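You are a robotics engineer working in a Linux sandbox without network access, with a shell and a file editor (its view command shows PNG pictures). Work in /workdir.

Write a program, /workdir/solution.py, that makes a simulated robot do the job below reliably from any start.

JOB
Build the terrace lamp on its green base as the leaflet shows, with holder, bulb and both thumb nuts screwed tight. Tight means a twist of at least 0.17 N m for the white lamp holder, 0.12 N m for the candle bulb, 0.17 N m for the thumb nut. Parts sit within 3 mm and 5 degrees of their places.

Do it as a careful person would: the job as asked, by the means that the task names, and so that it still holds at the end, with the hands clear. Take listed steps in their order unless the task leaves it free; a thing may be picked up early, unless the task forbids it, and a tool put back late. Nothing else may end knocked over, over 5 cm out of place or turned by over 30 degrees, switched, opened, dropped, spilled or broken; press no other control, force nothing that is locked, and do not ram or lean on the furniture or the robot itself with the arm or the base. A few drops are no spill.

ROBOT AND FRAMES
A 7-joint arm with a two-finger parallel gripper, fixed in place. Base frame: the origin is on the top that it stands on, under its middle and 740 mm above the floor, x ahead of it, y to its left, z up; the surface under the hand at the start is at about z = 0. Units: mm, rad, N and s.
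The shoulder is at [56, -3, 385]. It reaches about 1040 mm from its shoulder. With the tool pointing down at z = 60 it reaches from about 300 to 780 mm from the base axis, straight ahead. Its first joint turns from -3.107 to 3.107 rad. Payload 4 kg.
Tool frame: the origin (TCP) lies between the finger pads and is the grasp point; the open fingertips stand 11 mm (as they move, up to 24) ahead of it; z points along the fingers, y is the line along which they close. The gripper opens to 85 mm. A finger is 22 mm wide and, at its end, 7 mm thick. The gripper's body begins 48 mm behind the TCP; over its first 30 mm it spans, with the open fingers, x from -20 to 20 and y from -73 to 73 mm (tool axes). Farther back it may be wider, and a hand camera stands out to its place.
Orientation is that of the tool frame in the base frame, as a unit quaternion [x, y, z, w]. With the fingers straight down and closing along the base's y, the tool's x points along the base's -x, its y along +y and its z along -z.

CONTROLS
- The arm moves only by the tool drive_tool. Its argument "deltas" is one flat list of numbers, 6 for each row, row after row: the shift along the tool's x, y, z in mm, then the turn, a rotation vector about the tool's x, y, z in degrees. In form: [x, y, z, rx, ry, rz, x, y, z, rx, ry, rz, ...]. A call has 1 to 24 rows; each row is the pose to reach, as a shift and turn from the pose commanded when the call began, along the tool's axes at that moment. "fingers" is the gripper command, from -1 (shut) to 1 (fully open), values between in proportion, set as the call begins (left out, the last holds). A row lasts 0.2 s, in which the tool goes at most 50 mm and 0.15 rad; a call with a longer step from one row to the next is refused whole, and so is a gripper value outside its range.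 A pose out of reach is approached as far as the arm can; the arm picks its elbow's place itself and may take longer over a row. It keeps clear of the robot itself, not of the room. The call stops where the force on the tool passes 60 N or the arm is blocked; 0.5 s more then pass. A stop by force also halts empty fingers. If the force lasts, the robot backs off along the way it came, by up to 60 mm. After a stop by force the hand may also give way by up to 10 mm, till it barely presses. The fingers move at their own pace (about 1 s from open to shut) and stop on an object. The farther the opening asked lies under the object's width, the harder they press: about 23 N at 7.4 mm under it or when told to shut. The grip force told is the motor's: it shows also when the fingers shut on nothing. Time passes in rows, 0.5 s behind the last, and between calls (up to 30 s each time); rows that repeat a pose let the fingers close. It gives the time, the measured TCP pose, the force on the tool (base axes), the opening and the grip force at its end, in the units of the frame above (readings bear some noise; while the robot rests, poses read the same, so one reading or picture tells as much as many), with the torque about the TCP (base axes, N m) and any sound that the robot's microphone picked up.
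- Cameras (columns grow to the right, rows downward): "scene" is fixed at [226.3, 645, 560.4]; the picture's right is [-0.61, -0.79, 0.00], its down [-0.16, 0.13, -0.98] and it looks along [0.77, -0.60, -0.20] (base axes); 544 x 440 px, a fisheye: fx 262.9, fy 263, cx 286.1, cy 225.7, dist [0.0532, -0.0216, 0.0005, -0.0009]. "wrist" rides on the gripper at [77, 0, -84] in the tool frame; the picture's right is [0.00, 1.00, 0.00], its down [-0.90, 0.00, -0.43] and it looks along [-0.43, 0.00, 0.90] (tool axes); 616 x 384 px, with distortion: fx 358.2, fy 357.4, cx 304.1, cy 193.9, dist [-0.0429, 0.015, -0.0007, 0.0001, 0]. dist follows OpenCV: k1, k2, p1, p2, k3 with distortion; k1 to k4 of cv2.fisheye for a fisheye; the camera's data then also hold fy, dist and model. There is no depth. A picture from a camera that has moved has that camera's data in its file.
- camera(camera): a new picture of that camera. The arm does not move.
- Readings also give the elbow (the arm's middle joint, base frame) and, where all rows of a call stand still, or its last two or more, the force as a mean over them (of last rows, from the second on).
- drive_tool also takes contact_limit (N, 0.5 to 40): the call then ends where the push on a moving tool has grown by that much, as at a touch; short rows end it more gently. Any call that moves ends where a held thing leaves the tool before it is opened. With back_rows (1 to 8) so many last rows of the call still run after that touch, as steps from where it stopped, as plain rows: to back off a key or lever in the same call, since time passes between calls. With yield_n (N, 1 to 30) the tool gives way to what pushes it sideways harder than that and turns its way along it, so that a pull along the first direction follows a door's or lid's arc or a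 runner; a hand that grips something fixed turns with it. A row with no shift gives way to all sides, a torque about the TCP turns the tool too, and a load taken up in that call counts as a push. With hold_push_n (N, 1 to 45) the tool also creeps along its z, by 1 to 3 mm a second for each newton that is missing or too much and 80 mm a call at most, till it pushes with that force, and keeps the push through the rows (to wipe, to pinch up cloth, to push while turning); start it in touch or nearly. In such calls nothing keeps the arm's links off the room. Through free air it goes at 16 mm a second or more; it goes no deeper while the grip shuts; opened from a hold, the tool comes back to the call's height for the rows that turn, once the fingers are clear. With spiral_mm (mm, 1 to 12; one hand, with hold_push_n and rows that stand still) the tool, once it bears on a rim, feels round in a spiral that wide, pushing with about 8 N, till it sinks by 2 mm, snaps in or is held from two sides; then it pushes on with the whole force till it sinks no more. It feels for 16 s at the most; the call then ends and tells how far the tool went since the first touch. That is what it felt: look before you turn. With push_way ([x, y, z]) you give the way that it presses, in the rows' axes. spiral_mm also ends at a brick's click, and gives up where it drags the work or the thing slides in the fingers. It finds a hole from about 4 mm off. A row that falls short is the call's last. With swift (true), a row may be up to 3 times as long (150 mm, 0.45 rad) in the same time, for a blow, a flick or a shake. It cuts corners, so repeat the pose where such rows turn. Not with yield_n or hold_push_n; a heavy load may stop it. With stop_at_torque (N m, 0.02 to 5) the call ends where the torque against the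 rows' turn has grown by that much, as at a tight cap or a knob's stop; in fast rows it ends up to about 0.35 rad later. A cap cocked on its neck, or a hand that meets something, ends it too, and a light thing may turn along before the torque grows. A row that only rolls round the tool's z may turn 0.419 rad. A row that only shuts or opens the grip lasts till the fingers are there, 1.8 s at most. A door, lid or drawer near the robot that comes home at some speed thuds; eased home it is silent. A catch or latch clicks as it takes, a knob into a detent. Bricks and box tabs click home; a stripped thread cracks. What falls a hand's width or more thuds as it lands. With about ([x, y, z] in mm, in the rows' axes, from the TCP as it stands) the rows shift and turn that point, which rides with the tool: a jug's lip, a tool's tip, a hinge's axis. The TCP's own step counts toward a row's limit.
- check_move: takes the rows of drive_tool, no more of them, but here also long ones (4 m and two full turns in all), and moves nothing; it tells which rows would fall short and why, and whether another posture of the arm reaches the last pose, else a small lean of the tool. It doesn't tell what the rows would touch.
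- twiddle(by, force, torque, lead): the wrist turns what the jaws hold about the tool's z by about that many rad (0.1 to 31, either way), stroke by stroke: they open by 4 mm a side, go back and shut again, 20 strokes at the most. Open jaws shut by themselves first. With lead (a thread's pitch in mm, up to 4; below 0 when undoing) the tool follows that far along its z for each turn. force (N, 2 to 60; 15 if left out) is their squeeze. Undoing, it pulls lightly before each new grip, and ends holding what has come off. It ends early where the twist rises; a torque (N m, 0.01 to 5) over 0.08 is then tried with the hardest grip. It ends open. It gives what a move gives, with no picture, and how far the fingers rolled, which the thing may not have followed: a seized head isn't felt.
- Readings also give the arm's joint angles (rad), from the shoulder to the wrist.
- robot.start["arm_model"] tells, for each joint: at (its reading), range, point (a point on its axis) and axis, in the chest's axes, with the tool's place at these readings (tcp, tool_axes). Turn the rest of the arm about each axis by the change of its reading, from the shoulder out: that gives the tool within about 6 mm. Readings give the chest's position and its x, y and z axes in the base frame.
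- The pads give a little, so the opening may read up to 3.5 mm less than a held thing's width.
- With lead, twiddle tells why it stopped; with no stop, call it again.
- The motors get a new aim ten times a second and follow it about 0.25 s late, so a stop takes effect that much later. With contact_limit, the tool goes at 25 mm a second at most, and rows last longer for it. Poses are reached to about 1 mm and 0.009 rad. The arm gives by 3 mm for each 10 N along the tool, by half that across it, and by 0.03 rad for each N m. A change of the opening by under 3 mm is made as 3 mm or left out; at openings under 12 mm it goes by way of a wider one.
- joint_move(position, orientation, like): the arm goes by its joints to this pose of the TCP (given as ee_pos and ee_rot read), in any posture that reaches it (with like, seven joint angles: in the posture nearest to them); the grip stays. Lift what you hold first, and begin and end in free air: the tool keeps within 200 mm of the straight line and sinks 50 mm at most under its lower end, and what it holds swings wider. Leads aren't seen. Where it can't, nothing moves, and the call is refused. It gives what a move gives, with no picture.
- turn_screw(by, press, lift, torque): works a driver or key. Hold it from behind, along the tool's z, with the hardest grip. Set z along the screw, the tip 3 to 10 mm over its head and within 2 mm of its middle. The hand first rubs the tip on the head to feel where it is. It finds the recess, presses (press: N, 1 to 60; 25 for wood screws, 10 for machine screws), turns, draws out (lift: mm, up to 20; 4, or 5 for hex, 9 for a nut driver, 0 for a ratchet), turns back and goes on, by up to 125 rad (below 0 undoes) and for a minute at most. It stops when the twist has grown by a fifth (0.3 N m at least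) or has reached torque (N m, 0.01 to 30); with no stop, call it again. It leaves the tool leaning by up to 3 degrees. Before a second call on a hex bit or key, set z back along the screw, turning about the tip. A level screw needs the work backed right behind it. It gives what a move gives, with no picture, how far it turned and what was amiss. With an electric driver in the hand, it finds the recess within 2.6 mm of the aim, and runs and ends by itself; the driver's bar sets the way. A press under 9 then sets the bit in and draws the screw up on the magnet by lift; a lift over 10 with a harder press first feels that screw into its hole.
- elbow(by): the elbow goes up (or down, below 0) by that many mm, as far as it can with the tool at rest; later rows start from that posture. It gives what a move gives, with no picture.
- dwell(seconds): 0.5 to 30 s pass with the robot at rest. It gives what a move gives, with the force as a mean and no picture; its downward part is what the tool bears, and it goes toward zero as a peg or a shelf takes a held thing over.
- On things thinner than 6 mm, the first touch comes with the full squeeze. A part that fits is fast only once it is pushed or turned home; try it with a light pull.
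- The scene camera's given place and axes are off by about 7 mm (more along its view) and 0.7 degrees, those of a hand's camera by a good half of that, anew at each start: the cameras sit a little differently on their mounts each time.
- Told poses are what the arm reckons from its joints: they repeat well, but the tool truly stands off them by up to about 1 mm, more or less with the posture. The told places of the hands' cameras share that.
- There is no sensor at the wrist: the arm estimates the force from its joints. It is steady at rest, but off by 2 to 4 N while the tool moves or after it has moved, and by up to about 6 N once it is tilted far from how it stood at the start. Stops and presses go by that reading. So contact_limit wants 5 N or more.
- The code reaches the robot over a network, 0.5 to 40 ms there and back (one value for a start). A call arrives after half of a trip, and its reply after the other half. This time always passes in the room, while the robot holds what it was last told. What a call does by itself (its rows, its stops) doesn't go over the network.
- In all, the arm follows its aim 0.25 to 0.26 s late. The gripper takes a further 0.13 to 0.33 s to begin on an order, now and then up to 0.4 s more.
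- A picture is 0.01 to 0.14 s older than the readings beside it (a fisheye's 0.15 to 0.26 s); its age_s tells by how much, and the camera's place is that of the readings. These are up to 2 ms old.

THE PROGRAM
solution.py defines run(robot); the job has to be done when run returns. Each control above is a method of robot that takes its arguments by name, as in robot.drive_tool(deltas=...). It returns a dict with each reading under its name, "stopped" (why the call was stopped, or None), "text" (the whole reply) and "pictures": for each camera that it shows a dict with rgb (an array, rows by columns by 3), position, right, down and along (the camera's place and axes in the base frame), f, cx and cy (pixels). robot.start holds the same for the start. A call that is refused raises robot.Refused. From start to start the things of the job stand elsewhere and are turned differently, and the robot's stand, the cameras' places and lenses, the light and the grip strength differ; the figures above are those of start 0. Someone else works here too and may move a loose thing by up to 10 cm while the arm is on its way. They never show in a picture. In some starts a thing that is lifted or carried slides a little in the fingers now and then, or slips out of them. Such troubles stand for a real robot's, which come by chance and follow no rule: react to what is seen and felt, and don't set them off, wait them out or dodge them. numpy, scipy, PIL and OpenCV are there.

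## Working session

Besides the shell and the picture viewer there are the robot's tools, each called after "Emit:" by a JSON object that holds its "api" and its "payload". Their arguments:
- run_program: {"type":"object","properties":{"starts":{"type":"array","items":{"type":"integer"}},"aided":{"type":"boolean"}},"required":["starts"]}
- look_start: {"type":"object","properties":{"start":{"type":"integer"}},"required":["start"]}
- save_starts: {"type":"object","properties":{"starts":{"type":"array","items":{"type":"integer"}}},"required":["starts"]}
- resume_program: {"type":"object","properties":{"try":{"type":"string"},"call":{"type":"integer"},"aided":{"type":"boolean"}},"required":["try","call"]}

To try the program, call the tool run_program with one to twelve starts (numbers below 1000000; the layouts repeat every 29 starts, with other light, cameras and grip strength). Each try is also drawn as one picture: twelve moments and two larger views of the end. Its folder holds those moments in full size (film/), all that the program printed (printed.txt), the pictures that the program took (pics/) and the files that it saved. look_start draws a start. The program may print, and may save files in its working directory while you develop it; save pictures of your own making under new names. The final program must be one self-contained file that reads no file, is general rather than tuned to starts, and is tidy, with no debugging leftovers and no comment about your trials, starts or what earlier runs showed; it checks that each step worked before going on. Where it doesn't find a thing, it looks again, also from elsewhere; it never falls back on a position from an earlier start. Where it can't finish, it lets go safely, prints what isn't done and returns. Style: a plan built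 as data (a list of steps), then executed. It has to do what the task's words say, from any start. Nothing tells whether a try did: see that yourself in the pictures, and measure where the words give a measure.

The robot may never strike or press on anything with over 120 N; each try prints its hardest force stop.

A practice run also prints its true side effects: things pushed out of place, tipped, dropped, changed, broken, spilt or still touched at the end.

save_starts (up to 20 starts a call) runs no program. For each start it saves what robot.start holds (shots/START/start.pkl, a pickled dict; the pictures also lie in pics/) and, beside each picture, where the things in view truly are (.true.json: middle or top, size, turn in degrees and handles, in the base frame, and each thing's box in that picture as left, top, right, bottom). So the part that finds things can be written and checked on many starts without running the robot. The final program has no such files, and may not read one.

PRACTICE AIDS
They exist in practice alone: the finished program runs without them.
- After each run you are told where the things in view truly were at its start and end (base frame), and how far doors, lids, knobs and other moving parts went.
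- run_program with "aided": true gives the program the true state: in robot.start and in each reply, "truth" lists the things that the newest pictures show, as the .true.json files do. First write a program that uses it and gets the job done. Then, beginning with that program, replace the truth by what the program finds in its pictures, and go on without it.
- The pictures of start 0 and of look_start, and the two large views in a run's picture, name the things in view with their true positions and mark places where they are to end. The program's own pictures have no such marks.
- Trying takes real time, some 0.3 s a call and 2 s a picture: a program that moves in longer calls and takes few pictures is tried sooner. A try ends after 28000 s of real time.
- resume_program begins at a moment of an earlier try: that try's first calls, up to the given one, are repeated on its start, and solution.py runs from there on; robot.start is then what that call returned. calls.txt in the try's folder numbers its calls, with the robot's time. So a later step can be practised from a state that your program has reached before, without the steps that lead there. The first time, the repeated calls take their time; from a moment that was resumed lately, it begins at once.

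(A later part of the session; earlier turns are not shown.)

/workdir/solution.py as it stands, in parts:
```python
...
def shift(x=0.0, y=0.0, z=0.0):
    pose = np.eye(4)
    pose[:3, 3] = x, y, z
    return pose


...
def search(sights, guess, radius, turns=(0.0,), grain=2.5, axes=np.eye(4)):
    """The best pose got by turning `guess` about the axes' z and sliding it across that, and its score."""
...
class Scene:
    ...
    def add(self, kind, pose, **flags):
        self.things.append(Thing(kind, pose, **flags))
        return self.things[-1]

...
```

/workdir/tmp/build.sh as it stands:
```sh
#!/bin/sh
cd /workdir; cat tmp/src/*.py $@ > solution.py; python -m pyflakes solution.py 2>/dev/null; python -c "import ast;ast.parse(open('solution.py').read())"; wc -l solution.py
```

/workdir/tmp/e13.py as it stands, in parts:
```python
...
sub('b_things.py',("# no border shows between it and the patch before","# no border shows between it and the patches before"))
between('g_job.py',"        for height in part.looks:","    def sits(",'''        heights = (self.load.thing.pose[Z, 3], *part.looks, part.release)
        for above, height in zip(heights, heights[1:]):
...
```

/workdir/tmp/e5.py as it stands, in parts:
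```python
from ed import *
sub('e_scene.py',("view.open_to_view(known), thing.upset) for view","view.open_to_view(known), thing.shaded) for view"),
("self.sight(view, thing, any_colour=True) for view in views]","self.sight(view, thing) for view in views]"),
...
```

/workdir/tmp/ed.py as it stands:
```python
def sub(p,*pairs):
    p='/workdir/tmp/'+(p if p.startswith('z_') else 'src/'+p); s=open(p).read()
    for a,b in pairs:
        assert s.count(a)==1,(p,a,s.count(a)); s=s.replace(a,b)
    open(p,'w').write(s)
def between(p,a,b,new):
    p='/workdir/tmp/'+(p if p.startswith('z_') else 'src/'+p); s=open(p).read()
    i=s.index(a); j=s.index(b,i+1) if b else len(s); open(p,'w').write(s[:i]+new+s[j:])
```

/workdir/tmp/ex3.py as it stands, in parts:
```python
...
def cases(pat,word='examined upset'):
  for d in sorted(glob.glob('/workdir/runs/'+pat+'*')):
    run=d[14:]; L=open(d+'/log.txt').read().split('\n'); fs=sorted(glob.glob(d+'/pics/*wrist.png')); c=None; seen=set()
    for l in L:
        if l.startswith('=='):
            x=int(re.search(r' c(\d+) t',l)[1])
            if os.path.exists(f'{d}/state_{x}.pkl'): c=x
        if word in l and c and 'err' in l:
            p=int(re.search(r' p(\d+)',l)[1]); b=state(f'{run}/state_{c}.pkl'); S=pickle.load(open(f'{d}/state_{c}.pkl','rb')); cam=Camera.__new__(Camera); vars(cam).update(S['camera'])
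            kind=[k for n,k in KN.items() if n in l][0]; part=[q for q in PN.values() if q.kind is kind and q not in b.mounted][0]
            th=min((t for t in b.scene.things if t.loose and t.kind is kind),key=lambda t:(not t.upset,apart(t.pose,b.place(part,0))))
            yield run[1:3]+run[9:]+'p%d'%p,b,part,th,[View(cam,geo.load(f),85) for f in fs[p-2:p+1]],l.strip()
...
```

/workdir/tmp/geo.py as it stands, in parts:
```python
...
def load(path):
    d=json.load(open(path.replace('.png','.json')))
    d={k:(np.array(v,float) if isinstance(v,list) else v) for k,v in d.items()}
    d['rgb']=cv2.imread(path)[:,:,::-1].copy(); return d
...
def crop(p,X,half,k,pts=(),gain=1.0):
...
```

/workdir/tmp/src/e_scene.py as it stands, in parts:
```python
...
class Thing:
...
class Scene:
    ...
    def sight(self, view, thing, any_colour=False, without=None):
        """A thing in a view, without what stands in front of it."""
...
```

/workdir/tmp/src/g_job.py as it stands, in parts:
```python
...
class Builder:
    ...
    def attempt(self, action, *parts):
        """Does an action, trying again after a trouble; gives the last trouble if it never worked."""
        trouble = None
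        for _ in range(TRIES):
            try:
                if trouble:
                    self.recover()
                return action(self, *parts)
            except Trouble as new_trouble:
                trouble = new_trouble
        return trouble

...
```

Emit:
{"api": "run_program", "payload": {"starts": [322,323,324,325,326,327,328,329,330,331,332,333], "aided": true}}

```text
start 322: the program ran to its end; ended at 1202 s after 713 calls; force stops 0; side effects: none; picture: runs/064_start322/film.png
truly, at the start (base frame, mm): red gasket middle [360.0, 230.0, 15.0], turned -90.0 degrees; lamp glass middle [473.0, 282.0, 56.0], turned -119.0 degrees; brass guard middle [849.0, 53.0, 64.0], turned -97.0 degrees; white lamp holder middle [661.0, -2.0, 16.0], turned -125.0 degrees; candle bulb middle [452.0, -29.0, 18.0], turned 155.0 degrees; thumb nut middle [398.0, 88.0, 7.0], turned 8.0 degrees; thumb nut middle [742.0, 177.0, 7.0], turned 168.0 degrees; leaflet middle [501.0, 473.0, 133.0], turned -8.0 degrees
truly, at the end (base frame, mm): red gasket middle [540.0, 169.0, 39.0], turned 19.0 degrees; lamp glass middle [540.0, 169.0, 97.0], turned -134.0 degrees; brass guard middle [541.0, 169.0, 110.0], turned 0.0 degrees; white lamp holder middle [540.0, 170.0, 52.0], turned -109.0 degrees; candle bulb middle [540.0, 170.0, 92.0], turned 113.0 degrees; thumb nut middle [474.0, 170.0, 57.0], turned 126.0 degrees; thumb nut middle [606.0, 170.0, 57.0], turned -65.0 degrees
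The lamp is built.

start 323: the program ran to its end; ended at 1207 s after 750 calls; force stops 0; side effects: none; picture: runs/064_start323/film.png
truly, at the start (base frame, mm): red gasket middle [310.0, 180.0, 15.0], turned -90.0 degrees; lamp glass middle [495.0, -21.0, 56.0], turned 22.0 degrees; brass guard middle [829.0, 136.0, 64.0], turned -111.0 degrees; white lamp holder middle [501.0, 269.0, 16.0], turned 91.0 degrees; candle bulb middle [352.0, -121.0, 18.0], turned 134.0 degrees; thumb nut middle [634.0, 153.0, 7.0], turned -104.0 degrees
truly, at the end (base frame, mm): red gasket middle [490.0, 120.0, 39.0], turned 117.0 degrees; lamp glass middle [491.0, 121.0, 97.0], turned 37.0 degrees; brass guard middle [490.0, 121.0, 110.0], turned -180.0 degrees; white lamp holder middle [490.0, 120.0, 52.0], turned 89.0 degrees; candle bulb middle [490.0, 120.0, 92.0], turned 20.0 degrees; thumb nut middle [556.0, 120.0, 57.0], turned -178.0 degrees; thumb nut middle [424.0, 120.0, 57.0], turned -164.0 degrees
The lamp is built.

start 324: the program ran to its end; ended at 1279 s after 799 calls; force stops 0; side effects: none; picture: runs/064_start324/film.png
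truly, at the start (base frame, mm): red gasket middle [360.0, 330.0, 15.0], turned -90.0 degrees; lamp glass middle [648.0, 389.0, 56.0], turned 105.0 degrees; brass guard middle [734.0, 143.0, 64.0], turned -113.0 degrees; white lamp holder middle [400.0, 266.0, 16.0], turned 180.0 degrees; candle bulb middle [392.0, 391.0, 18.0], turned -118.0 degrees; thumb nut middle [741.0, 412.0, 7.0], turned -17.0 degrees; thumb nut middle [611.0, 91.0, 7.0], turned -7.0 degrees
truly, at the end (base frame, mm): red gasket middle [540.0, 270.0, 39.0], turned -29.0 degrees; lamp glass middle [539.0, 270.0, 97.0], turned 106.0 degrees; brass guard middle [539.0, 271.0, 110.0], turned -180.0 degrees; white lamp holder middle [540.0, 270.0, 52.0], turned -158.0 degrees; candle bulb middle [540.0, 270.0, 92.0], turned -141.0 degrees; thumb nut middle [606.0, 270.0, 57.0], turned 59.0 degrees; thumb nut middle [474.0, 270.0, 57.0], turned 98.0 degrees
The lamp is built.

start 325: the program ran to its end; ended at 1207 s after 737 calls; force stops 0; side effects: none; picture: runs/064_start325/film.png
truly, at the start (base frame, mm): red gasket middle [375.0, 134.0, 15.0], turned -45.0 degrees; lamp glass middle [698.0, 206.0, 56.0], turned -113.0 degrees; brass guard middle [747.0, 435.0, 64.0], turned -49.0 degrees; white lamp holder middle [347.0, 201.0, 16.0], turned 29.0 degrees; candle bulb middle [641.0, 42.0, 18.0], turned -70.0 degrees; thumb nut middle [446.0, 55.0, 7.0], turned -22.0 degrees
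truly, at the end (base frame, mm): red gasket middle [544.0, 219.0, 39.0], turned -150.0 degrees; lamp glass middle [545.0, 220.0, 97.0], turned -98.0 degrees; brass guard middle [545.0, 220.0, 110.0], turned -135.0 degrees; candle bulb middle [544.0, 219.0, 92.0], turned -53.0 degrees; thumb nut middle [498.0, 173.0, 57.0], turned -176.0 degrees; thumb nut middle [591.0, 266.0, 57.0], turned 46.0 degrees
The lamp is built.

start 326: the program ran to its end; ended at 1228 s after 775 calls; force stops 0; side effects: none; picture: runs/064_start326/film.png
truly, at the start (base frame, mm): red gasket middle [640.0, -230.0, 15.0], turned 90.0 degrees; lamp glass middle [313.0, -8.0, 56.0], turned 57.0 degrees; brass guard middle [163.0, -229.0, 64.0], turned 55.0 degrees; white lamp holder middle [620.0, -92.0, 16.0], turned -176.0 degrees; candle bulb middle [780.0, -150.0, 18.0], turned 79.0 degrees; thumb nut middle [479.0, 88.0, 7.0], turned -162.0 degrees; thumb nut middle [317.0, -140.0, 7.0], turned 26.0 degrees
truly, at the end (base frame, mm): red gasket middle [460.0, -170.0, 39.0], turned 45.0 degrees; lamp glass middle [459.0, -169.0, 97.0], turned 26.0 degrees; brass guard middle [460.0, -170.0, 110.0], turned -180.0 degrees; white lamp holder middle [460.0, -170.0, 52.0], turned 177.0 degrees; candle bulb middle [460.0, -170.0, 92.0], turned -5.0 degrees; thumb nut middle [394.0, -170.0, 57.0], turned 15.0 degrees; thumb nut middle [526.0, -170.0, 57.0], turned 76.0 degrees; leaflet middle [552.0, -378.0, 133.0], turned 178.0 degrees
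The lamp is built.

start 327: the program ran to its end; ended at 1243 s after 781 calls; force stops 0; side effects: none; picture: runs/064_start327/film.png
truly, at the start (base frame, mm): red gasket middle [488.0, -21.0, 15.0], turned -137.0 degrees; lamp glass middle [697.0, -259.0, 56.0], turned -120.0 degrees; brass guard middle [619.0, -397.0, 64.0], turned -140.0 degrees; white lamp holder middle [619.0, -47.0, 16.0], turned -33.0 degrees; candle bulb middle [385.0, -142.0, 18.0], turned 145.0 degrees; thumb nut middle [476.0, -301.0, 7.0], turned 25.0 degrees; thumb nut middle [758.0, -316.0, 7.0], turned 10.0 degrees; leaflet middle [842.0, -73.0, 133.0], turned -43.0 degrees
truly, at the end (base frame, mm): red gasket middle [573.0, -191.0, 39.0], turned 56.0 degrees; lamp glass middle [573.0, -191.0, 97.0], turned -121.0 degrees; brass guard middle [573.0, -191.0, 110.0], turned -46.0 degrees; white lamp holder middle [573.0, -191.0, 52.0], turned -45.0 degrees; candle bulb middle [573.0, -191.0, 92.0], turned -107.0 degrees; thumb nut middle [619.0, -237.0, 57.0], turned -9.0 degrees; thumb nut middle [526.0, -144.0, 57.0], turned 10.0 degrees
The lamp is built.

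start 328: the program ran to its end; ended at 1335 s after 787 calls; force stops 0; side effects: none; picture: runs/064_start328/film.png
truly, at the start (base frame, mm): red gasket middle [170.0, 260.0, 15.0], turned 0.0 degrees; lamp glass middle [146.0, 588.0, 56.0], turned -174.0 degrees; brass guard middle [304.0, 722.0, 64.0], turned 1.0 degrees; white lamp holder middle [254.0, 248.0, 16.0], turned 13.0 degrees; candle bulb middle [317.0, 102.0, 18.0], turned -131.0 degrees; thumb nut middle [416.0, 408.0, 7.0], turned 25.0 degrees; thumb nut middle [240.0, 612.0, 7.0], turned -18.0 degrees; leaflet middle [-23.0, 523.0, 133.0], turned 95.0 degrees
truly, at the end (base frame, mm): red gasket middle [230.0, 440.0, 39.0], turned -12.0 degrees; lamp glass middle [231.0, 440.0, 97.0], turned -174.0 degrees; brass guard middle [231.0, 440.0, 110.0], turned 90.0 degrees; candle bulb middle [230.0, 440.0, 92.0], turned -18.0 degrees; thumb nut middle [230.0, 374.0, 57.0], turned 67.0 degrees; thumb nut middle [230.0, 506.0, 57.0], turned 156.0 degrees; leaflet middle [-23.0, 523.0, 133.0], turned 95.0 degrees
The lamp is built.

start 329: the program ran to its end; ended at 1311 s after 794 calls; force stops 0; side effects: none; picture: runs/064_start329/film.png
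truly, at the start (base frame, mm): red gasket middle [312.0, 280.0, 15.0], turned -85.0 degrees; lamp glass middle [648.0, 298.0, 56.0], turned -25.0 degrees; brass guard middle [818.0, 193.0, 64.0], turned -78.0 degrees; white lamp holder middle [538.0, 345.0, 16.0], turned -107.0 degrees; candle bulb middle [252.0, 229.0, 18.0], turned 4.0 degrees; thumb nut middle [520.0, 109.0, 7.0], turned -157.0 degrees; thumb nut middle [393.0, 96.0, 7.0], turned 31.0 degrees; leaflet middle [436.0, 509.0, 133.0], turned 2.0 degrees
truly, at the end (base frame, mm): red gasket middle [490.0, 220.0, 39.0], turned -68.0 degrees; lamp glass middle [490.0, 220.0, 97.0], turned -26.0 degrees; brass guard middle [490.0, 220.0, 110.0], turned 0.0 degrees; white lamp holder middle [490.0, 220.0, 52.0], turned -102.0 degrees; candle bulb middle [490.0, 220.0, 92.0], turned 159.0 degrees; thumb nut middle [556.0, 220.0, 57.0], turned 163.0 degrees; thumb nut middle [424.0, 220.0, 57.0], turned 175.0 degrees
The lamp is built.

start 330: the program ran to its end; ended at 1349 s after 850 calls; force stops 0; side effects: none; picture: runs/064_start330/film.png
truly, at the start (base frame, mm): red gasket middle [254.0, -722.0, 15.0], turned 39.0 degrees; lamp glass middle [0.0, -525.0, 56.0], turned 139.0 degrees; brass guard middle [24.0, -321.0, 64.0], turned 40.0 degrees; white lamp holder middle [373.0, -459.0, 16.0], turned 105.0 degrees; candle bulb middle [221.0, -429.0, 18.0], turned 163.0 degrees; thumb nut middle [54.0, -482.0, 7.0], turned -34.0 degrees; thumb nut middle [135.0, -349.0, 7.0], turned 152.0 degrees
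truly, at the end (base frame, mm): red gasket middle [170.0, -552.0, 39.0], turned -4.0 degrees; lamp glass middle [169.0, -551.0, 97.0], turned 154.0 degrees; brass guard middle [170.0, -551.0, 110.0], turned 135.0 degrees; white lamp holder middle [170.0, -552.0, 52.0], turned 98.0 degrees; candle bulb middle [170.0, -552.0, 92.0], turned 13.0 degrees; thumb nut middle [216.0, -598.0, 57.0], turned 117.0 degrees; thumb nut middle [123.0, -505.0, 57.0], turned -2.0 degrees
The lamp is built.

start 331: the program ran to its end; ended at 1303 s after 761 calls; force stops 0; side effects: none; picture: runs/064_start331/film.png
truly, at the start (base frame, mm): red gasket middle [255.0, -651.0, 15.0], turned 45.0 degrees; lamp glass middle [-10.0, -441.0, 56.0], turned 73.0 degrees; brass guard middle [54.0, -294.0, 64.0], turned 31.0 degrees; white lamp holder middle [337.0, -786.0, 16.0], turned 105.0 degrees; candle bulb middle [287.0, -722.0, 18.0], turned 153.0 degrees; thumb nut middle [333.0, -494.0, 7.0], turned 19.0 degrees; thumb nut middle [205.0, -359.0, 7.0], turned 12.0 degrees; leaflet middle [35.0, -743.0, 133.0], turned 136.0 degrees
truly, at the end (base frame, mm): red gasket middle [170.0, -481.0, 39.0], turned 2.0 degrees; lamp glass middle [169.0, -481.0, 97.0], turned 104.0 degrees; brass guard middle [168.0, -481.0, 110.0], turned 135.0 degrees; candle bulb middle [170.0, -481.0, 92.0], turned 14.0 degrees; thumb nut middle [216.0, -528.0, 57.0], turned -2.0 degrees; thumb nut middle [123.0, -434.0, 57.0], turned 174.0 degrees
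The lamp is built.

start 332: the program ran to its end; ended at 1246 s after 780 calls; force stops 0; side effects: none; picture: runs/064_start332/film.png
truly, at the start (base frame, mm): red gasket middle [640.0, -230.0, 15.0], turned 90.0 degrees; lamp glass middle [479.0, 19.0, 56.0], turned -83.0 degrees; brass guard middle [149.0, -305.0, 64.0], turned 106.0 degrees; white lamp holder middle [361.0, -31.0, 16.0], turned -79.0 degrees; candle bulb middle [747.0, -251.0, 18.0], turned -6.0 degrees; thumb nut middle [505.0, -268.0, 7.0], turned -108.0 degrees; thumb nut middle [335.0, -285.0, 7.0], turned -5.0 degrees; leaflet middle [449.0, -438.0, 133.0], turned -175.0 degrees
truly, at the end (base frame, mm): red gasket middle [461.0, -170.0, 39.0], turned 43.0 degrees; lamp glass middle [461.0, -169.0, 97.0], turned -114.0 degrees; brass guard middle [460.0, -170.0, 110.0], turned 180.0 degrees; white lamp holder middle [460.0, -170.0, 52.0], turned -103.0 degrees; candle bulb middle [460.0, -170.0, 92.0], turned 1.0 degrees; thumb nut middle [526.0, -170.0, 57.0], turned -91.0 degrees; thumb nut middle [394.0, -170.0, 57.0], turned -148.0 degrees; leaflet middle [449.0, -438.0, 133.0], turned -175.0 degrees
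The lamp is built.

start 333: the program ran to its end; ended at 1238 s after 760 calls; force stops 0; side effects: none; picture: runs/064_start333/film.png
truly, at the start (base frame, mm): red gasket middle [360.0, 130.0, 15.0], turned -90.0 degrees; lamp glass middle [758.0, -4.0, 56.0], turned -156.0 degrees; brass guard middle [869.0, 49.0, 64.0], turned -97.0 degrees; white lamp holder middle [333.0, -29.0, 16.0], turned 7.0 degrees; candle bulb middle [432.0, 182.0, 18.0], turned -146.0 degrees; thumb nut middle [473.0, -116.0, 7.0], turned 107.0 degrees; thumb nut middle [525.0, -88.0, 7.0], turned -29.0 degrees; leaflet middle [457.0, 361.0, 133.0], turned -6.0 degrees
truly, at the end (base frame, mm): lamp glass middle [540.0, 70.0, 97.0], turned -141.0 degrees; brass guard middle [540.0, 70.0, 110.0], turned -180.0 degrees; white lamp holder middle [540.0, 70.0, 52.0], turned 31.0 degrees; candle bulb middle [540.0, 70.0, 92.0], turned 122.0 degrees; thumb nut middle [474.0, 70.0, 57.0], turned 104.0 degrees; thumb nut middle [606.0, 70.0, 57.0], turned -34.0 degrees
The lamp is built.
```

```bash
cd /workdir && grep -H -E "TROUBLE|CENTRED|thud|crack|REACH" runs/064_*/log.txt | cut -c1-200 | sed 's#runs/064_start##; s#/log.txt##' | head -50; grep -c REFUSED runs/064_*/log.txt | cut -d: -f2 | tr '\n' ' '; cat > tmp/moved.py <<'E'
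import pickle,glob,sys,numpy as np
for d in sorted(glob.glob('/workdir/runs/'+sys.argv[1]+'*')):
    try: R=pickle.load(open(d+'/rec.pkl','rb'))
    except Exception: continue
    last=None
    for r in R:
        L=[t for t in r['truth'] if t['name']=='leaflet']
        if L:
            c=np.array(L[0]['centre'])
            if last is not None and np.linalg.norm(c-last)>.9: print('MOVED',d[14:],r['pic'],r['kind'],c-last)
            last=c
E
python tmp/moved.py 064
```

```text
327:   TROUBLE the lamp glass is not where it was c203 p45 w71.8 ['take', 'lift', 'reach', 'watch']
328:   TROUBLE the fingers missed the thumb nut c551 p85 w0.0 ['mount', 'take', 'lift', 'shut']
328:   TROUBLE the thumb nut is not where it was c561 p86 w32.9 ['take', 'lift', 'reach', 'watch']
329:   TROUBLE stopped in row 4: the held thing left the tool; the commande c104 p27 w0.0 ['lift', 'rise', 'move', 'expect_no']
329:   TROUBLE stopped in row 1: the held thing left the tool; the commande c202 p47 w0.0 ['lift', 'rise', 'move', 'expect_no']
330:   TROUBLE the fingers missed the white lamp holder c45 p13 w0.0 ['mount', 'take', 'lift', 'shut']
330:   TROUBLE the white lamp holder is not where it was c53 p14 w44.0 ['take', 'lift', 'reach', 'watch']
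330:   TROUBLE stopped in row 4: the held thing left the tool; the commande c211 p46 w0.0 ['lift', 'rise', 'move', 'expect_no']
332:   [768] drive_tool stop:   REACH [-2.1, -1.1, 0.0] 
0 1 1 0 0 2 0 0 1 0 1 0 
```

```bash
cd /workdir/tmp; python - <<'E'
from ed import *
sub('g_job.py',('''            except Trouble as new_trouble:
''','''            except (Trouble, self.arm.robot.Refused) as new_trouble:
'''))
E
cd ..; tmp/build.sh; python - <<'E'
import ast,re,collections
s=open('/workdir/solution.py').read(); t=ast.parse(s)
names=collections.Counter(re.findall(r'[A-Za-z_]\w*',s))
defs=set()
for n in ast.walk(t):
    if isinstance(n,(ast.FunctionDef,ast.ClassDef)): defs.add(n.name)
    if isinstance(n,ast.Name) and isinstance(n.ctx,ast.Store): defs.add(n.id)
    if isinstance(n,ast.Attribute) and isinstance(n.ctx,ast.Store): defs.add(n.attr)
    if isinstance(n,ast.alias): defs.add(n.asname or n.name)
print('once:',[d for d in defs if names[d]<2])
for f in ast.walk(t):
    if isinstance(f,ast.FunctionDef):
        used={n.id for n in ast.walk(f) if isinstance(n,ast.Name) and isinstance(n.ctx,ast.Load)}
        st={n.id for n in ast.walk(f) if isinstance(n,ast.Name) and isinstance(n.ctx,ast.Store)}|{a.arg for a in f.args.args}
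        u=st-used-{'_','self'}
        if u: print(f.name,u)
print(re.findall(r'.*(?:open\(|truth|pickle|print\().*',s))
print([l for l in s.split('\n') if '#' in l and re.search(r'start|trial|run|tried',l.split('#',1)[1])])
E
grep -n "trial" solution.py
```

```text
1645 solution.py
once: []
["            print(f'Could not {text}: {trouble}.')", "            print('Not done:', '; '.join(step[0] for step in PLAN[number:]))", "    print('The lamp is built.')"]
['    ridges: np.ndarray = None           # lines of points that run across a thread']
867:        trial = Thing(thing.kind, guess, upset=True)
868:        sights, pivot = [self.sight(view, trial, without=thing) for view in views], shift(*trial.middle)
```

```bash
cd /workdir/tmp; python - <<'E'
from ed import *
sub('e_scene.py',('''        trial = Thing(thing.kind, guess, upset=True)
        sights, pivot = [self.sight(view, trial, without=thing) for view in views], shift(*trial.middle)
''','''        guessed = Thing(thing.kind, guess, upset=True)
        sights, pivot = [self.sight(view, guessed, without=thing) for view in views], shift(*guessed.middle)
'''))
E
cd ..; tmp/build.sh; awk 'length>120' solution.py | wc -l; tail -14 solution.py; cp -r tmp/src tmp/src_bak7; md5sum solution.py
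```

```text
1645 solution.py
0
    ('take the hand away', Builder.stand_back),
]


def run(robot):
    builder = Builder(robot)
    for number, (text, action, *parts) in enumerate(PLAN):
        trouble = builder.attempt(action, *parts)
        if trouble:
            builder.attempt(Builder.give_up)
            print(f'Could not {text}: {trouble}.')
            print('Not done:', '; '.join(step[0] for step in PLAN[number:]))
            return
    print('The lamp is built.')
2aff66d4aec499cb7dd5dc0f4427fd71  solution.py
```

Emit:
{"api": "run_program", "payload": {"starts": [400,401,402,403,404,405,406,407,408,409,410,411]}}

```text
start 400: the program ran to its end; ended at 1264 s after 783 calls; force stops 0; side effects: none; picture: runs/065_start400/film.png
truly, at the start (base frame, mm): red gasket middle [690.0, -330.0, 15.0], turned 90.0 degrees; lamp glass middle [364.0, -373.0, 56.0], turned 42.0 degrees; brass guard middle [233.0, -183.0, 64.0], turned 107.0 degrees; white lamp holder middle [634.0, -141.0, 16.0], turned 22.0 degrees; candle bulb middle [897.0, -203.0, 18.0], turned 168.0 degrees; thumb nut middle [347.0, -277.0, 7.0], turned 102.0 degrees; leaflet middle [388.0, -554.0, 133.0], turned -177.0 degrees
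truly, at the end (base frame, mm): red gasket middle [510.0, -270.0, 39.0], turned 167.0 degrees; lamp glass middle [510.0, -270.0, 97.0], turned 56.0 degrees; brass guard middle [509.0, -270.0, 110.0], turned -179.0 degrees; candle bulb middle [510.0, -270.0, 92.0], turned -164.0 degrees; thumb nut middle [444.0, -270.0, 57.0], turned -11.0 degrees; thumb nut middle [576.0, -270.0, 57.0], turned -141.0 degrees
The lamp is built.

start 401: the program ran to its end; ended at 1233 s after 767 calls; force stops 0; side effects: none; picture: runs/065_start401/film.png
truly, at the start (base frame, mm): red gasket middle [356.0, 329.0, 15.0], turned -92.0 degrees; lamp glass middle [665.0, 182.0, 56.0], turned -51.0 degrees; brass guard middle [814.0, 198.0, 64.0], turned -81.0 degrees; white lamp holder middle [284.0, 91.0, 16.0], turned -167.0 degrees; candle bulb middle [232.0, 345.0, 18.0], turned 47.0 degrees; thumb nut middle [518.0, 163.0, 7.0], turned 134.0 degrees; thumb nut middle [685.0, 304.0, 7.0], turned -77.0 degrees; leaflet middle [440.0, 518.0, 133.0], turned 11.0 degrees
truly, at the end (base frame, mm): red gasket middle [540.0, 270.0, 39.0], turned 125.0 degrees; lamp glass middle [540.0, 270.0, 97.0], turned -36.0 degrees; brass guard middle [540.0, 269.0, 110.0], turned 0.0 degrees; white lamp holder middle [540.0, 270.0, 52.0], turned -133.0 degrees; candle bulb middle [540.0, 270.0, 92.0], turned -74.0 degrees; thumb nut middle [474.0, 270.0, 57.0], turned -36.0 degrees; thumb nut middle [606.0, 270.0, 57.0], turned 33.0 degrees
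The lamp is built.

start 402: the program ran to its end; ended at 1470 s after 902 calls; force stops 0; side effects: none; picture: runs/065_start402/film.png
truly, at the start (base frame, mm): red gasket middle [360.0, 330.0, 15.0], turned -90.0 degrees; lamp glass middle [687.0, 371.0, 56.0], turned -170.0 degrees; brass guard middle [786.0, 223.0, 64.0], turned -99.0 degrees; white lamp holder middle [404.0, 191.0, 16.0], turned -71.0 degrees; candle bulb middle [286.0, 489.0, 18.0], turned 85.0 degrees; thumb nut middle [600.0, 382.0, 7.0], turned -122.0 degrees; thumb nut middle [576.0, 127.0, 7.0], turned -46.0 degrees
truly, at the end (base frame, mm): red gasket middle [540.0, 270.0, 39.0], turned -32.0 degrees; lamp glass middle [539.0, 270.0, 97.0], turned -170.0 degrees; brass guard middle [540.0, 270.0, 110.0], turned 0.0 degrees; white lamp holder middle [540.0, 270.0, 52.0], turned -66.0 degrees; candle bulb middle [540.0, 270.0, 92.0], turned -128.0 degrees; thumb nut middle [606.0, 270.0, 57.0], turned 82.0 degrees; thumb nut middle [474.0, 270.0, 57.0], turned 78.0 degrees
The lamp is built.

start 403: the program ran to its end; ended at 1333 s after 810 calls; force stops 0; side effects: none; picture: runs/065_start403/film.png
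truly, at the start (base frame, mm): red gasket middle [488.0, -21.0, 15.0], turned -135.0 degrees; lamp glass middle [708.0, -190.0, 56.0], turned -15.0 degrees; brass guard middle [711.0, -459.0, 64.0], turned -175.0 degrees; white lamp holder middle [420.0, -239.0, 16.0], turned -14.0 degrees; candle bulb middle [408.0, 72.0, 18.0], turned -103.0 degrees; thumb nut middle [649.0, -113.0, 7.0], turned -151.0 degrees; thumb nut middle [710.0, -297.0, 7.0], turned 170.0 degrees
truly, at the end (base frame, mm): red gasket middle [573.0, -191.0, 39.0], turned 61.0 degrees; lamp glass middle [573.0, -191.0, 97.0], turned -15.0 degrees; brass guard middle [573.0, -191.0, 110.0], turned 134.0 degrees; candle bulb middle [573.0, -191.0, 92.0], turned 178.0 degrees; thumb nut middle [526.0, -144.0, 57.0], turned -123.0 degrees; thumb nut middle [619.0, -238.0, 57.0], turned -44.0 degrees
The lamp is built.

start 404: the program ran to its end; ended at 1166 s after 743 calls; force stops 0; side effects: none; picture: runs/065_start404/film.png
truly, at the start (base frame, mm): red gasket middle [361.0, -545.0, 15.0], turned 45.0 degrees; lamp glass middle [231.0, -225.0, 56.0], turned 119.0 degrees; brass guard middle [8.0, -276.0, 64.0], turned 36.0 degrees; white lamp holder middle [494.0, -629.0, 16.0], turned -4.0 degrees; candle bulb middle [525.0, -383.0, 18.0], turned 93.0 degrees; thumb nut middle [317.0, -271.0, 7.0], turned 171.0 degrees; thumb nut middle [308.0, -163.0, 7.0], turned 128.0 degrees; leaflet middle [125.0, -579.0, 133.0], turned 138.0 degrees
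truly, at the end (base frame, mm): red gasket middle [275.0, -375.0, 39.0], turned 15.0 degrees; lamp glass middle [276.0, -374.0, 97.0], turned 120.0 degrees; brass guard middle [275.0, -375.0, 110.0], turned 135.0 degrees; white lamp holder middle [276.0, -375.0, 52.0], turned -92.0 degrees; candle bulb middle [276.0, -375.0, 92.0], turned 1.0 degrees; thumb nut middle [322.0, -422.0, 57.0], turned 109.0 degrees; thumb nut middle [229.0, -328.0, 57.0], turned -65.0 degrees; leaflet middle [125.0, -579.0, 133.0], turned 138.0 degrees
The lamp is built.

start 405: the program ran to its end; ended at 1237 s after 787 calls; force stops 0; side effects: none; picture: runs/065_start405/film.png
truly, at the start (base frame, mm): red gasket middle [640.0, 170.0, 15.0], turned 90.0 degrees; lamp glass middle [281.0, 216.0, 56.0], turned -93.0 degrees; brass guard middle [153.0, 330.0, 64.0], turned 61.0 degrees; white lamp holder middle [395.0, 344.0, 16.0], turned -141.0 degrees; candle bulb middle [614.0, 360.0, 18.0], turned 72.0 degrees; thumb nut middle [443.0, 94.0, 7.0], turned -23.0 degrees; thumb nut middle [525.0, 355.0, 7.0], turned -12.0 degrees; leaflet middle [472.0, -77.0, 133.0], turned 173.0 degrees
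truly, at the end (base frame, mm): red gasket middle [460.0, 230.0, 39.0], turned -69.0 degrees; lamp glass middle [459.0, 229.0, 97.0], turned -108.0 degrees; brass guard middle [459.0, 230.0, 110.0], turned 0.0 degrees; white lamp holder middle [460.0, 230.0, 52.0], turned -154.0 degrees; candle bulb middle [460.0, 230.0, 92.0], turned -48.0 degrees; thumb nut middle [394.0, 230.0, 57.0], turned 95.0 degrees; thumb nut middle [526.0, 230.0, 57.0], turned 8.0 degrees
The lamp is built.

start 406: the program ran to its end; ended at 1155 s after 711 calls; force stops 0; side effects: none; picture: runs/065_start406/film.png
truly, at the start (base frame, mm): red gasket middle [690.0, -280.0, 15.0], turned 90.0 degrees; lamp glass middle [364.0, -319.0, 56.0], turned -83.0 degrees; brass guard middle [211.0, -258.0, 64.0], turned 129.0 degrees; white lamp holder middle [563.0, -100.0, 16.0], turned -125.0 degrees; candle bulb middle [684.0, -44.0, 18.0], turned -129.0 degrees; thumb nut middle [328.0, -221.0, 7.0], turned -56.0 degrees; thumb nut middle [482.0, -96.0, 7.0], turned -131.0 degrees; leaflet middle [610.0, -515.0, 133.0], turned 172.0 degrees
truly, at the end (base frame, mm): red gasket middle [510.0, -220.0, 39.0], turned 45.0 degrees; lamp glass middle [509.0, -220.0, 97.0], turned -67.0 degrees; brass guard middle [509.0, -220.0, 110.0], turned 180.0 degrees; white lamp holder middle [510.0, -220.0, 52.0], turned -133.0 degrees; candle bulb middle [510.0, -220.0, 92.0], turned -114.0 degrees; thumb nut middle [444.0, -220.0, 57.0], turned 169.0 degrees; thumb nut middle [576.0, -220.0, 57.0], turned -155.0 degrees
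The lamp is built.

start 407: the program ran to its end; ended at 1241 s after 775 calls; force stops 0; side effects: none; picture: runs/065_start407/film.png
truly, at the start (base frame, mm): red gasket middle [290.0, -686.0, 15.0], turned 45.0 degrees; lamp glass middle [238.0, -329.0, 56.0], turned 114.0 degrees; brass guard middle [42.0, -285.0, 64.0], turned 22.0 degrees; white lamp holder middle [208.0, -678.0, 16.0], turned 120.0 degrees; candle bulb middle [464.0, -521.0, 18.0], turned -89.0 degrees; thumb nut middle [323.0, -356.0, 7.0], turned -129.0 degrees; thumb nut middle [310.0, -431.0, 7.0], turned 173.0 degrees
truly, at the end (base frame, mm): red gasket middle [205.0, -516.0, 39.0], turned 9.0 degrees; lamp glass middle [205.0, -516.0, 97.0], turned 99.0 degrees; brass guard middle [205.0, -516.0, 110.0], turned -45.0 degrees; candle bulb middle [205.0, -516.0, 92.0], turned -16.0 degrees; thumb nut middle [158.0, -470.0, 57.0], turned 61.0 degrees; thumb nut middle [252.0, -563.0, 57.0], turned -166.0 degrees
The lamp is built.

start 408: the program ran to its end; ended at 1252 s after 745 calls; force stops 0; side effects: none; picture: runs/065_start408/film.png
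truly, at the start (base frame, mm): red gasket middle [640.0, -280.0, 15.0], turned 90.0 degrees; lamp glass middle [373.0, -52.0, 56.0], turned 26.0 degrees; brass guard middle [185.0, -265.0, 64.0], turned 54.0 degrees; white lamp holder middle [832.0, -245.0, 16.0], turned 124.0 degrees; candle bulb middle [597.0, -354.0, 18.0], turned -61.0 degrees; thumb nut middle [417.0, -321.0, 7.0], turned -145.0 degrees; thumb nut middle [466.0, -326.0, 7.0], turned 14.0 degrees
truly, at the end (base frame, mm): red gasket middle [460.0, -220.0, 39.0], turned 45.0 degrees; lamp glass middle [460.0, -220.0, 97.0], turned 10.0 degrees; brass guard middle [460.0, -219.0, 110.0], turned 0.0 degrees; white lamp holder middle [460.0, -220.0, 52.0], turned 38.0 degrees; candle bulb middle [460.0, -220.0, 92.0], turned -166.0 degrees; thumb nut middle [394.0, -220.0, 57.0], turned 107.0 degrees; thumb nut middle [526.0, -220.0, 57.0], turned 35.0 degrees
The lamp is built.

start 409: the program ran to its end; ended at 1214 s after 722 calls; force stops 0; side effects: none; picture: runs/065_start409/film.png
truly, at the start (base frame, mm): red gasket middle [360.0, 230.0, 15.0], turned -90.0 degrees; lamp glass middle [473.0, 282.0, 56.0], turned -119.0 degrees; brass guard middle [849.0, 53.0, 64.0], turned -97.0 degrees; white lamp holder middle [661.0, -2.0, 16.0], turned -125.0 degrees; candle bulb middle [452.0, -29.0, 18.0], turned 155.0 degrees; thumb nut middle [398.0, 88.0, 7.0], turned 8.0 degrees; thumb nut middle [742.0, 177.0, 7.0], turned 168.0 degrees
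truly, at the end (base frame, mm): red gasket middle [540.0, 171.0, 39.0], turned 10.0 degrees; lamp glass middle [540.0, 170.0, 97.0], turned -135.0 degrees; brass guard middle [540.0, 169.0, 110.0], turned 0.0 degrees; white lamp holder middle [540.0, 170.0, 52.0], turned -110.0 degrees; candle bulb middle [540.0, 170.0, 92.0], turned 116.0 degrees; thumb nut middle [474.0, 170.0, 57.0], turned 152.0 degrees; thumb nut middle [606.0, 170.0, 57.0], turned -45.0 degrees
The lamp is built.

start 410: the program ran to its end; ended at 1163 s after 748 calls; force stops 0; side effects: none; picture: runs/065_start410/film.png
truly, at the start (base frame, mm): red gasket middle [310.0, 180.0, 15.0], turned -90.0 degrees; lamp glass middle [495.0, -21.0, 56.0], turned 22.0 degrees; brass guard middle [829.0, 136.0, 64.0], turned -111.0 degrees; white lamp holder middle [501.0, 269.0, 16.0], turned 91.0 degrees; candle bulb middle [352.0, -121.0, 18.0], turned 134.0 degrees; thumb nut middle [634.0, 153.0, 7.0], turned -104.0 degrees
truly, at the end (base frame, mm): red gasket middle [490.0, 120.0, 39.0], turned -89.0 degrees; lamp glass middle [490.0, 120.0, 97.0], turned 37.0 degrees; brass guard middle [490.0, 121.0, 110.0], turned -180.0 degrees; candle bulb middle [490.0, 120.0, 92.0], turned 19.0 degrees; thumb nut middle [424.0, 120.0, 57.0], turned -80.0 degrees; thumb nut middle [556.0, 120.0, 57.0], turned -93.0 degrees
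The lamp is built.

start 411: the program ran to its end; ended at 1274 s after 798 calls; force stops 0; side effects: none; picture: runs/065_start411/film.png
truly, at the start (base frame, mm): red gasket middle [360.0, 330.0, 15.0], turned -90.0 degrees; lamp glass middle [648.0, 389.0, 56.0], turned 105.0 degrees; brass guard middle [734.0, 143.0, 64.0], turned -113.0 degrees; white lamp holder middle [400.0, 266.0, 16.0], turned 180.0 degrees; candle bulb middle [392.0, 391.0, 18.0], turned -118.0 degrees; thumb nut middle [741.0, 412.0, 7.0], turned -17.0 degrees; thumb nut middle [611.0, 91.0, 7.0], turned -7.0 degrees
truly, at the end (base frame, mm): red gasket middle [540.0, 270.0, 39.0], turned -30.0 degrees; lamp glass middle [540.0, 270.0, 97.0], turned 108.0 degrees; brass guard middle [539.0, 271.0, 110.0], turned -180.0 degrees; white lamp holder middle [540.0, 270.0, 52.0], turned -157.0 degrees; candle bulb middle [540.0, 270.0, 92.0], turned -143.0 degrees; thumb nut middle [474.0, 270.0, 57.0], turned -36.0 degrees; thumb nut middle [606.0, 270.0, 57.0], turned -79.0 degrees
The lamp is built.
```

```bash
cd /workdir; ls runs/065_start402/film | tail -4; cat runs/065_*/calls.txt | cut -d' ' -f4- | sort | uniq -c | sort -rn | head; cat > tmp/ends.py <<'E'
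import glob,sys,json,numpy as np
from PIL import Image,ImageDraw
ds=sorted(d for p in sys.argv[1:] for d in glob.glob('/workdir/runs/'+p+'*')); W=210
S=Image.new('RGB',(W*6,W*((len(ds)+5)//6)))
for i,d in enumerate(ds):
    f=sorted(glob.glob(d+'/pics/*wrist.png'),key=lambda f:int(f.split('/')[-1].split('_')[0]))[-1]
    im=Image.open(d+'/film.png').convert('RGB').crop((0,600,640,1000)); a=np.asarray(im).astype(int)
    m=(a[...,0]>200)&(a[...,2]>200)&(a[...,1]<60); ys,xs=np.nonzero(m); x,y=(np.median(xs),np.median(ys)) if len(xs) else (320,200)
    fs=sorted(glob.glob(d+'/film/*scene*.png')); im=Image.open(fs[-1]).convert('RGB'); k=400/im.height; x=(x-(640-im.width*k)/2)/k; y/=k
    c=im.crop((x-50,y-50,x+50,y+50)).resize((W,W),Image.LANCZOS); ImageDraw.Draw(c).text((3,3),d[-3:],fill='yellow'); S.paste(c,(W*(i%6),W*(i//6)))
S.save('/workdir/tmp/ends.png')
E
python tmp/ends.py 065
```

```text
08_867s.png
09_1065s.png
10_1379s.png
11_1470s.png
   6118 drive_tool
   1118 dwell
   1115 camera
    887 joint_move
     48 twiddleTraceback (most recent call last):
  File "/workdir/tmp/ends.py", line 9, in <module>
    fs=sorted(glob.glob(d+'/film/*scene*.png')); im=Image.open(fs[-1]).convert('RGB'); k=400/im.height; x=(x-(640-im.width*k)/2)/k; y/=k
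                                                               ~~^^^^
IndexError: list index out of range
```

View /workdir/tmp/ends.png

```text
The path /workdir/tmp/ends.png does not exist. Please provide a valid path.
```

```bash
cd /workdir; sed -i "s#/film/\*scene\*.png#/film/[0-9]*s.png#" tmp/ends.py; python tmp/ends.py 065
```

```text
(no output)
```

View /workdir/tmp/ends.png

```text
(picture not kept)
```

```bash
cd /workdir; cat > tmp/falls.py <<'E'
import glob,sys
for d in sorted(d for p in sys.argv[1:] for d in glob.glob('/workdir/runs/'+p+'*')):
    C=[l.split() for l in open(d+'/calls.txt')]
    F=[(int(b[0]),round(float(b[1]))) for a,b,c in zip(C,C[1:],C[2:]) if b[3]=='dwell' and a[3]=='drive_tool' and 7.9<float(b[1])-float(a[1])<8.3 and c[3]!='camera']
    if F: print(d[14:],F,'twiddles at',[int(c[0]) for c in C if c[3]=='twiddle'][::2])
E
python tmp/falls.py 058 064 065; cp $(ls runs/065_start402/pics/*wrist.png | sort -V | tail -1) tmp/last402.png
```

```text
(no output)
```

View /workdir/tmp/last402.png

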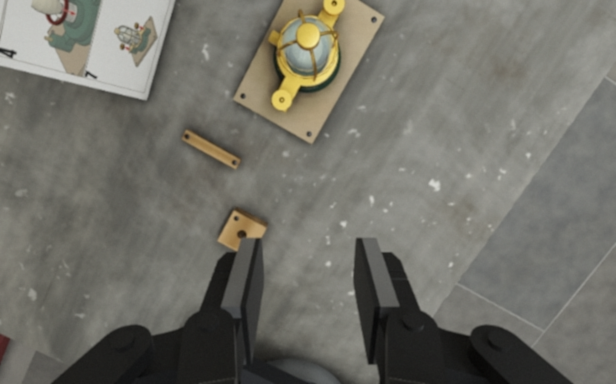

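```bash
cd /workdir; sed -n 103,111p runs/064_start329/calls.txt; sed -i 's/7.9<float(b\[1\])-float(a\[1\])<8.3/8.3<float(b[1])-float(a[1])<8.8/' tmp/falls.py; python tmp/falls.py 058 064 065
```

```text
103 274.1 s drive_tool
104 275.3 s drive_tool
105 276.3 s dwell
106 277.0 s drive_tool
107 278.9 s drive_tool
108 287.4 s dwell
109 290.2 s joint_move
110 291.2 s dwell
111 291.2 s camera
058_start310 [(52, 124), (264, 674), (337, 795)] twiddles at [127, 228]
058_start318 [(316, 670)] twiddles at [79, 174]
064_start329 [(108, 287), (206, 544)] twiddles at [78, 173]
064_start330 [(215, 529)] twiddles at [108, 178]
```

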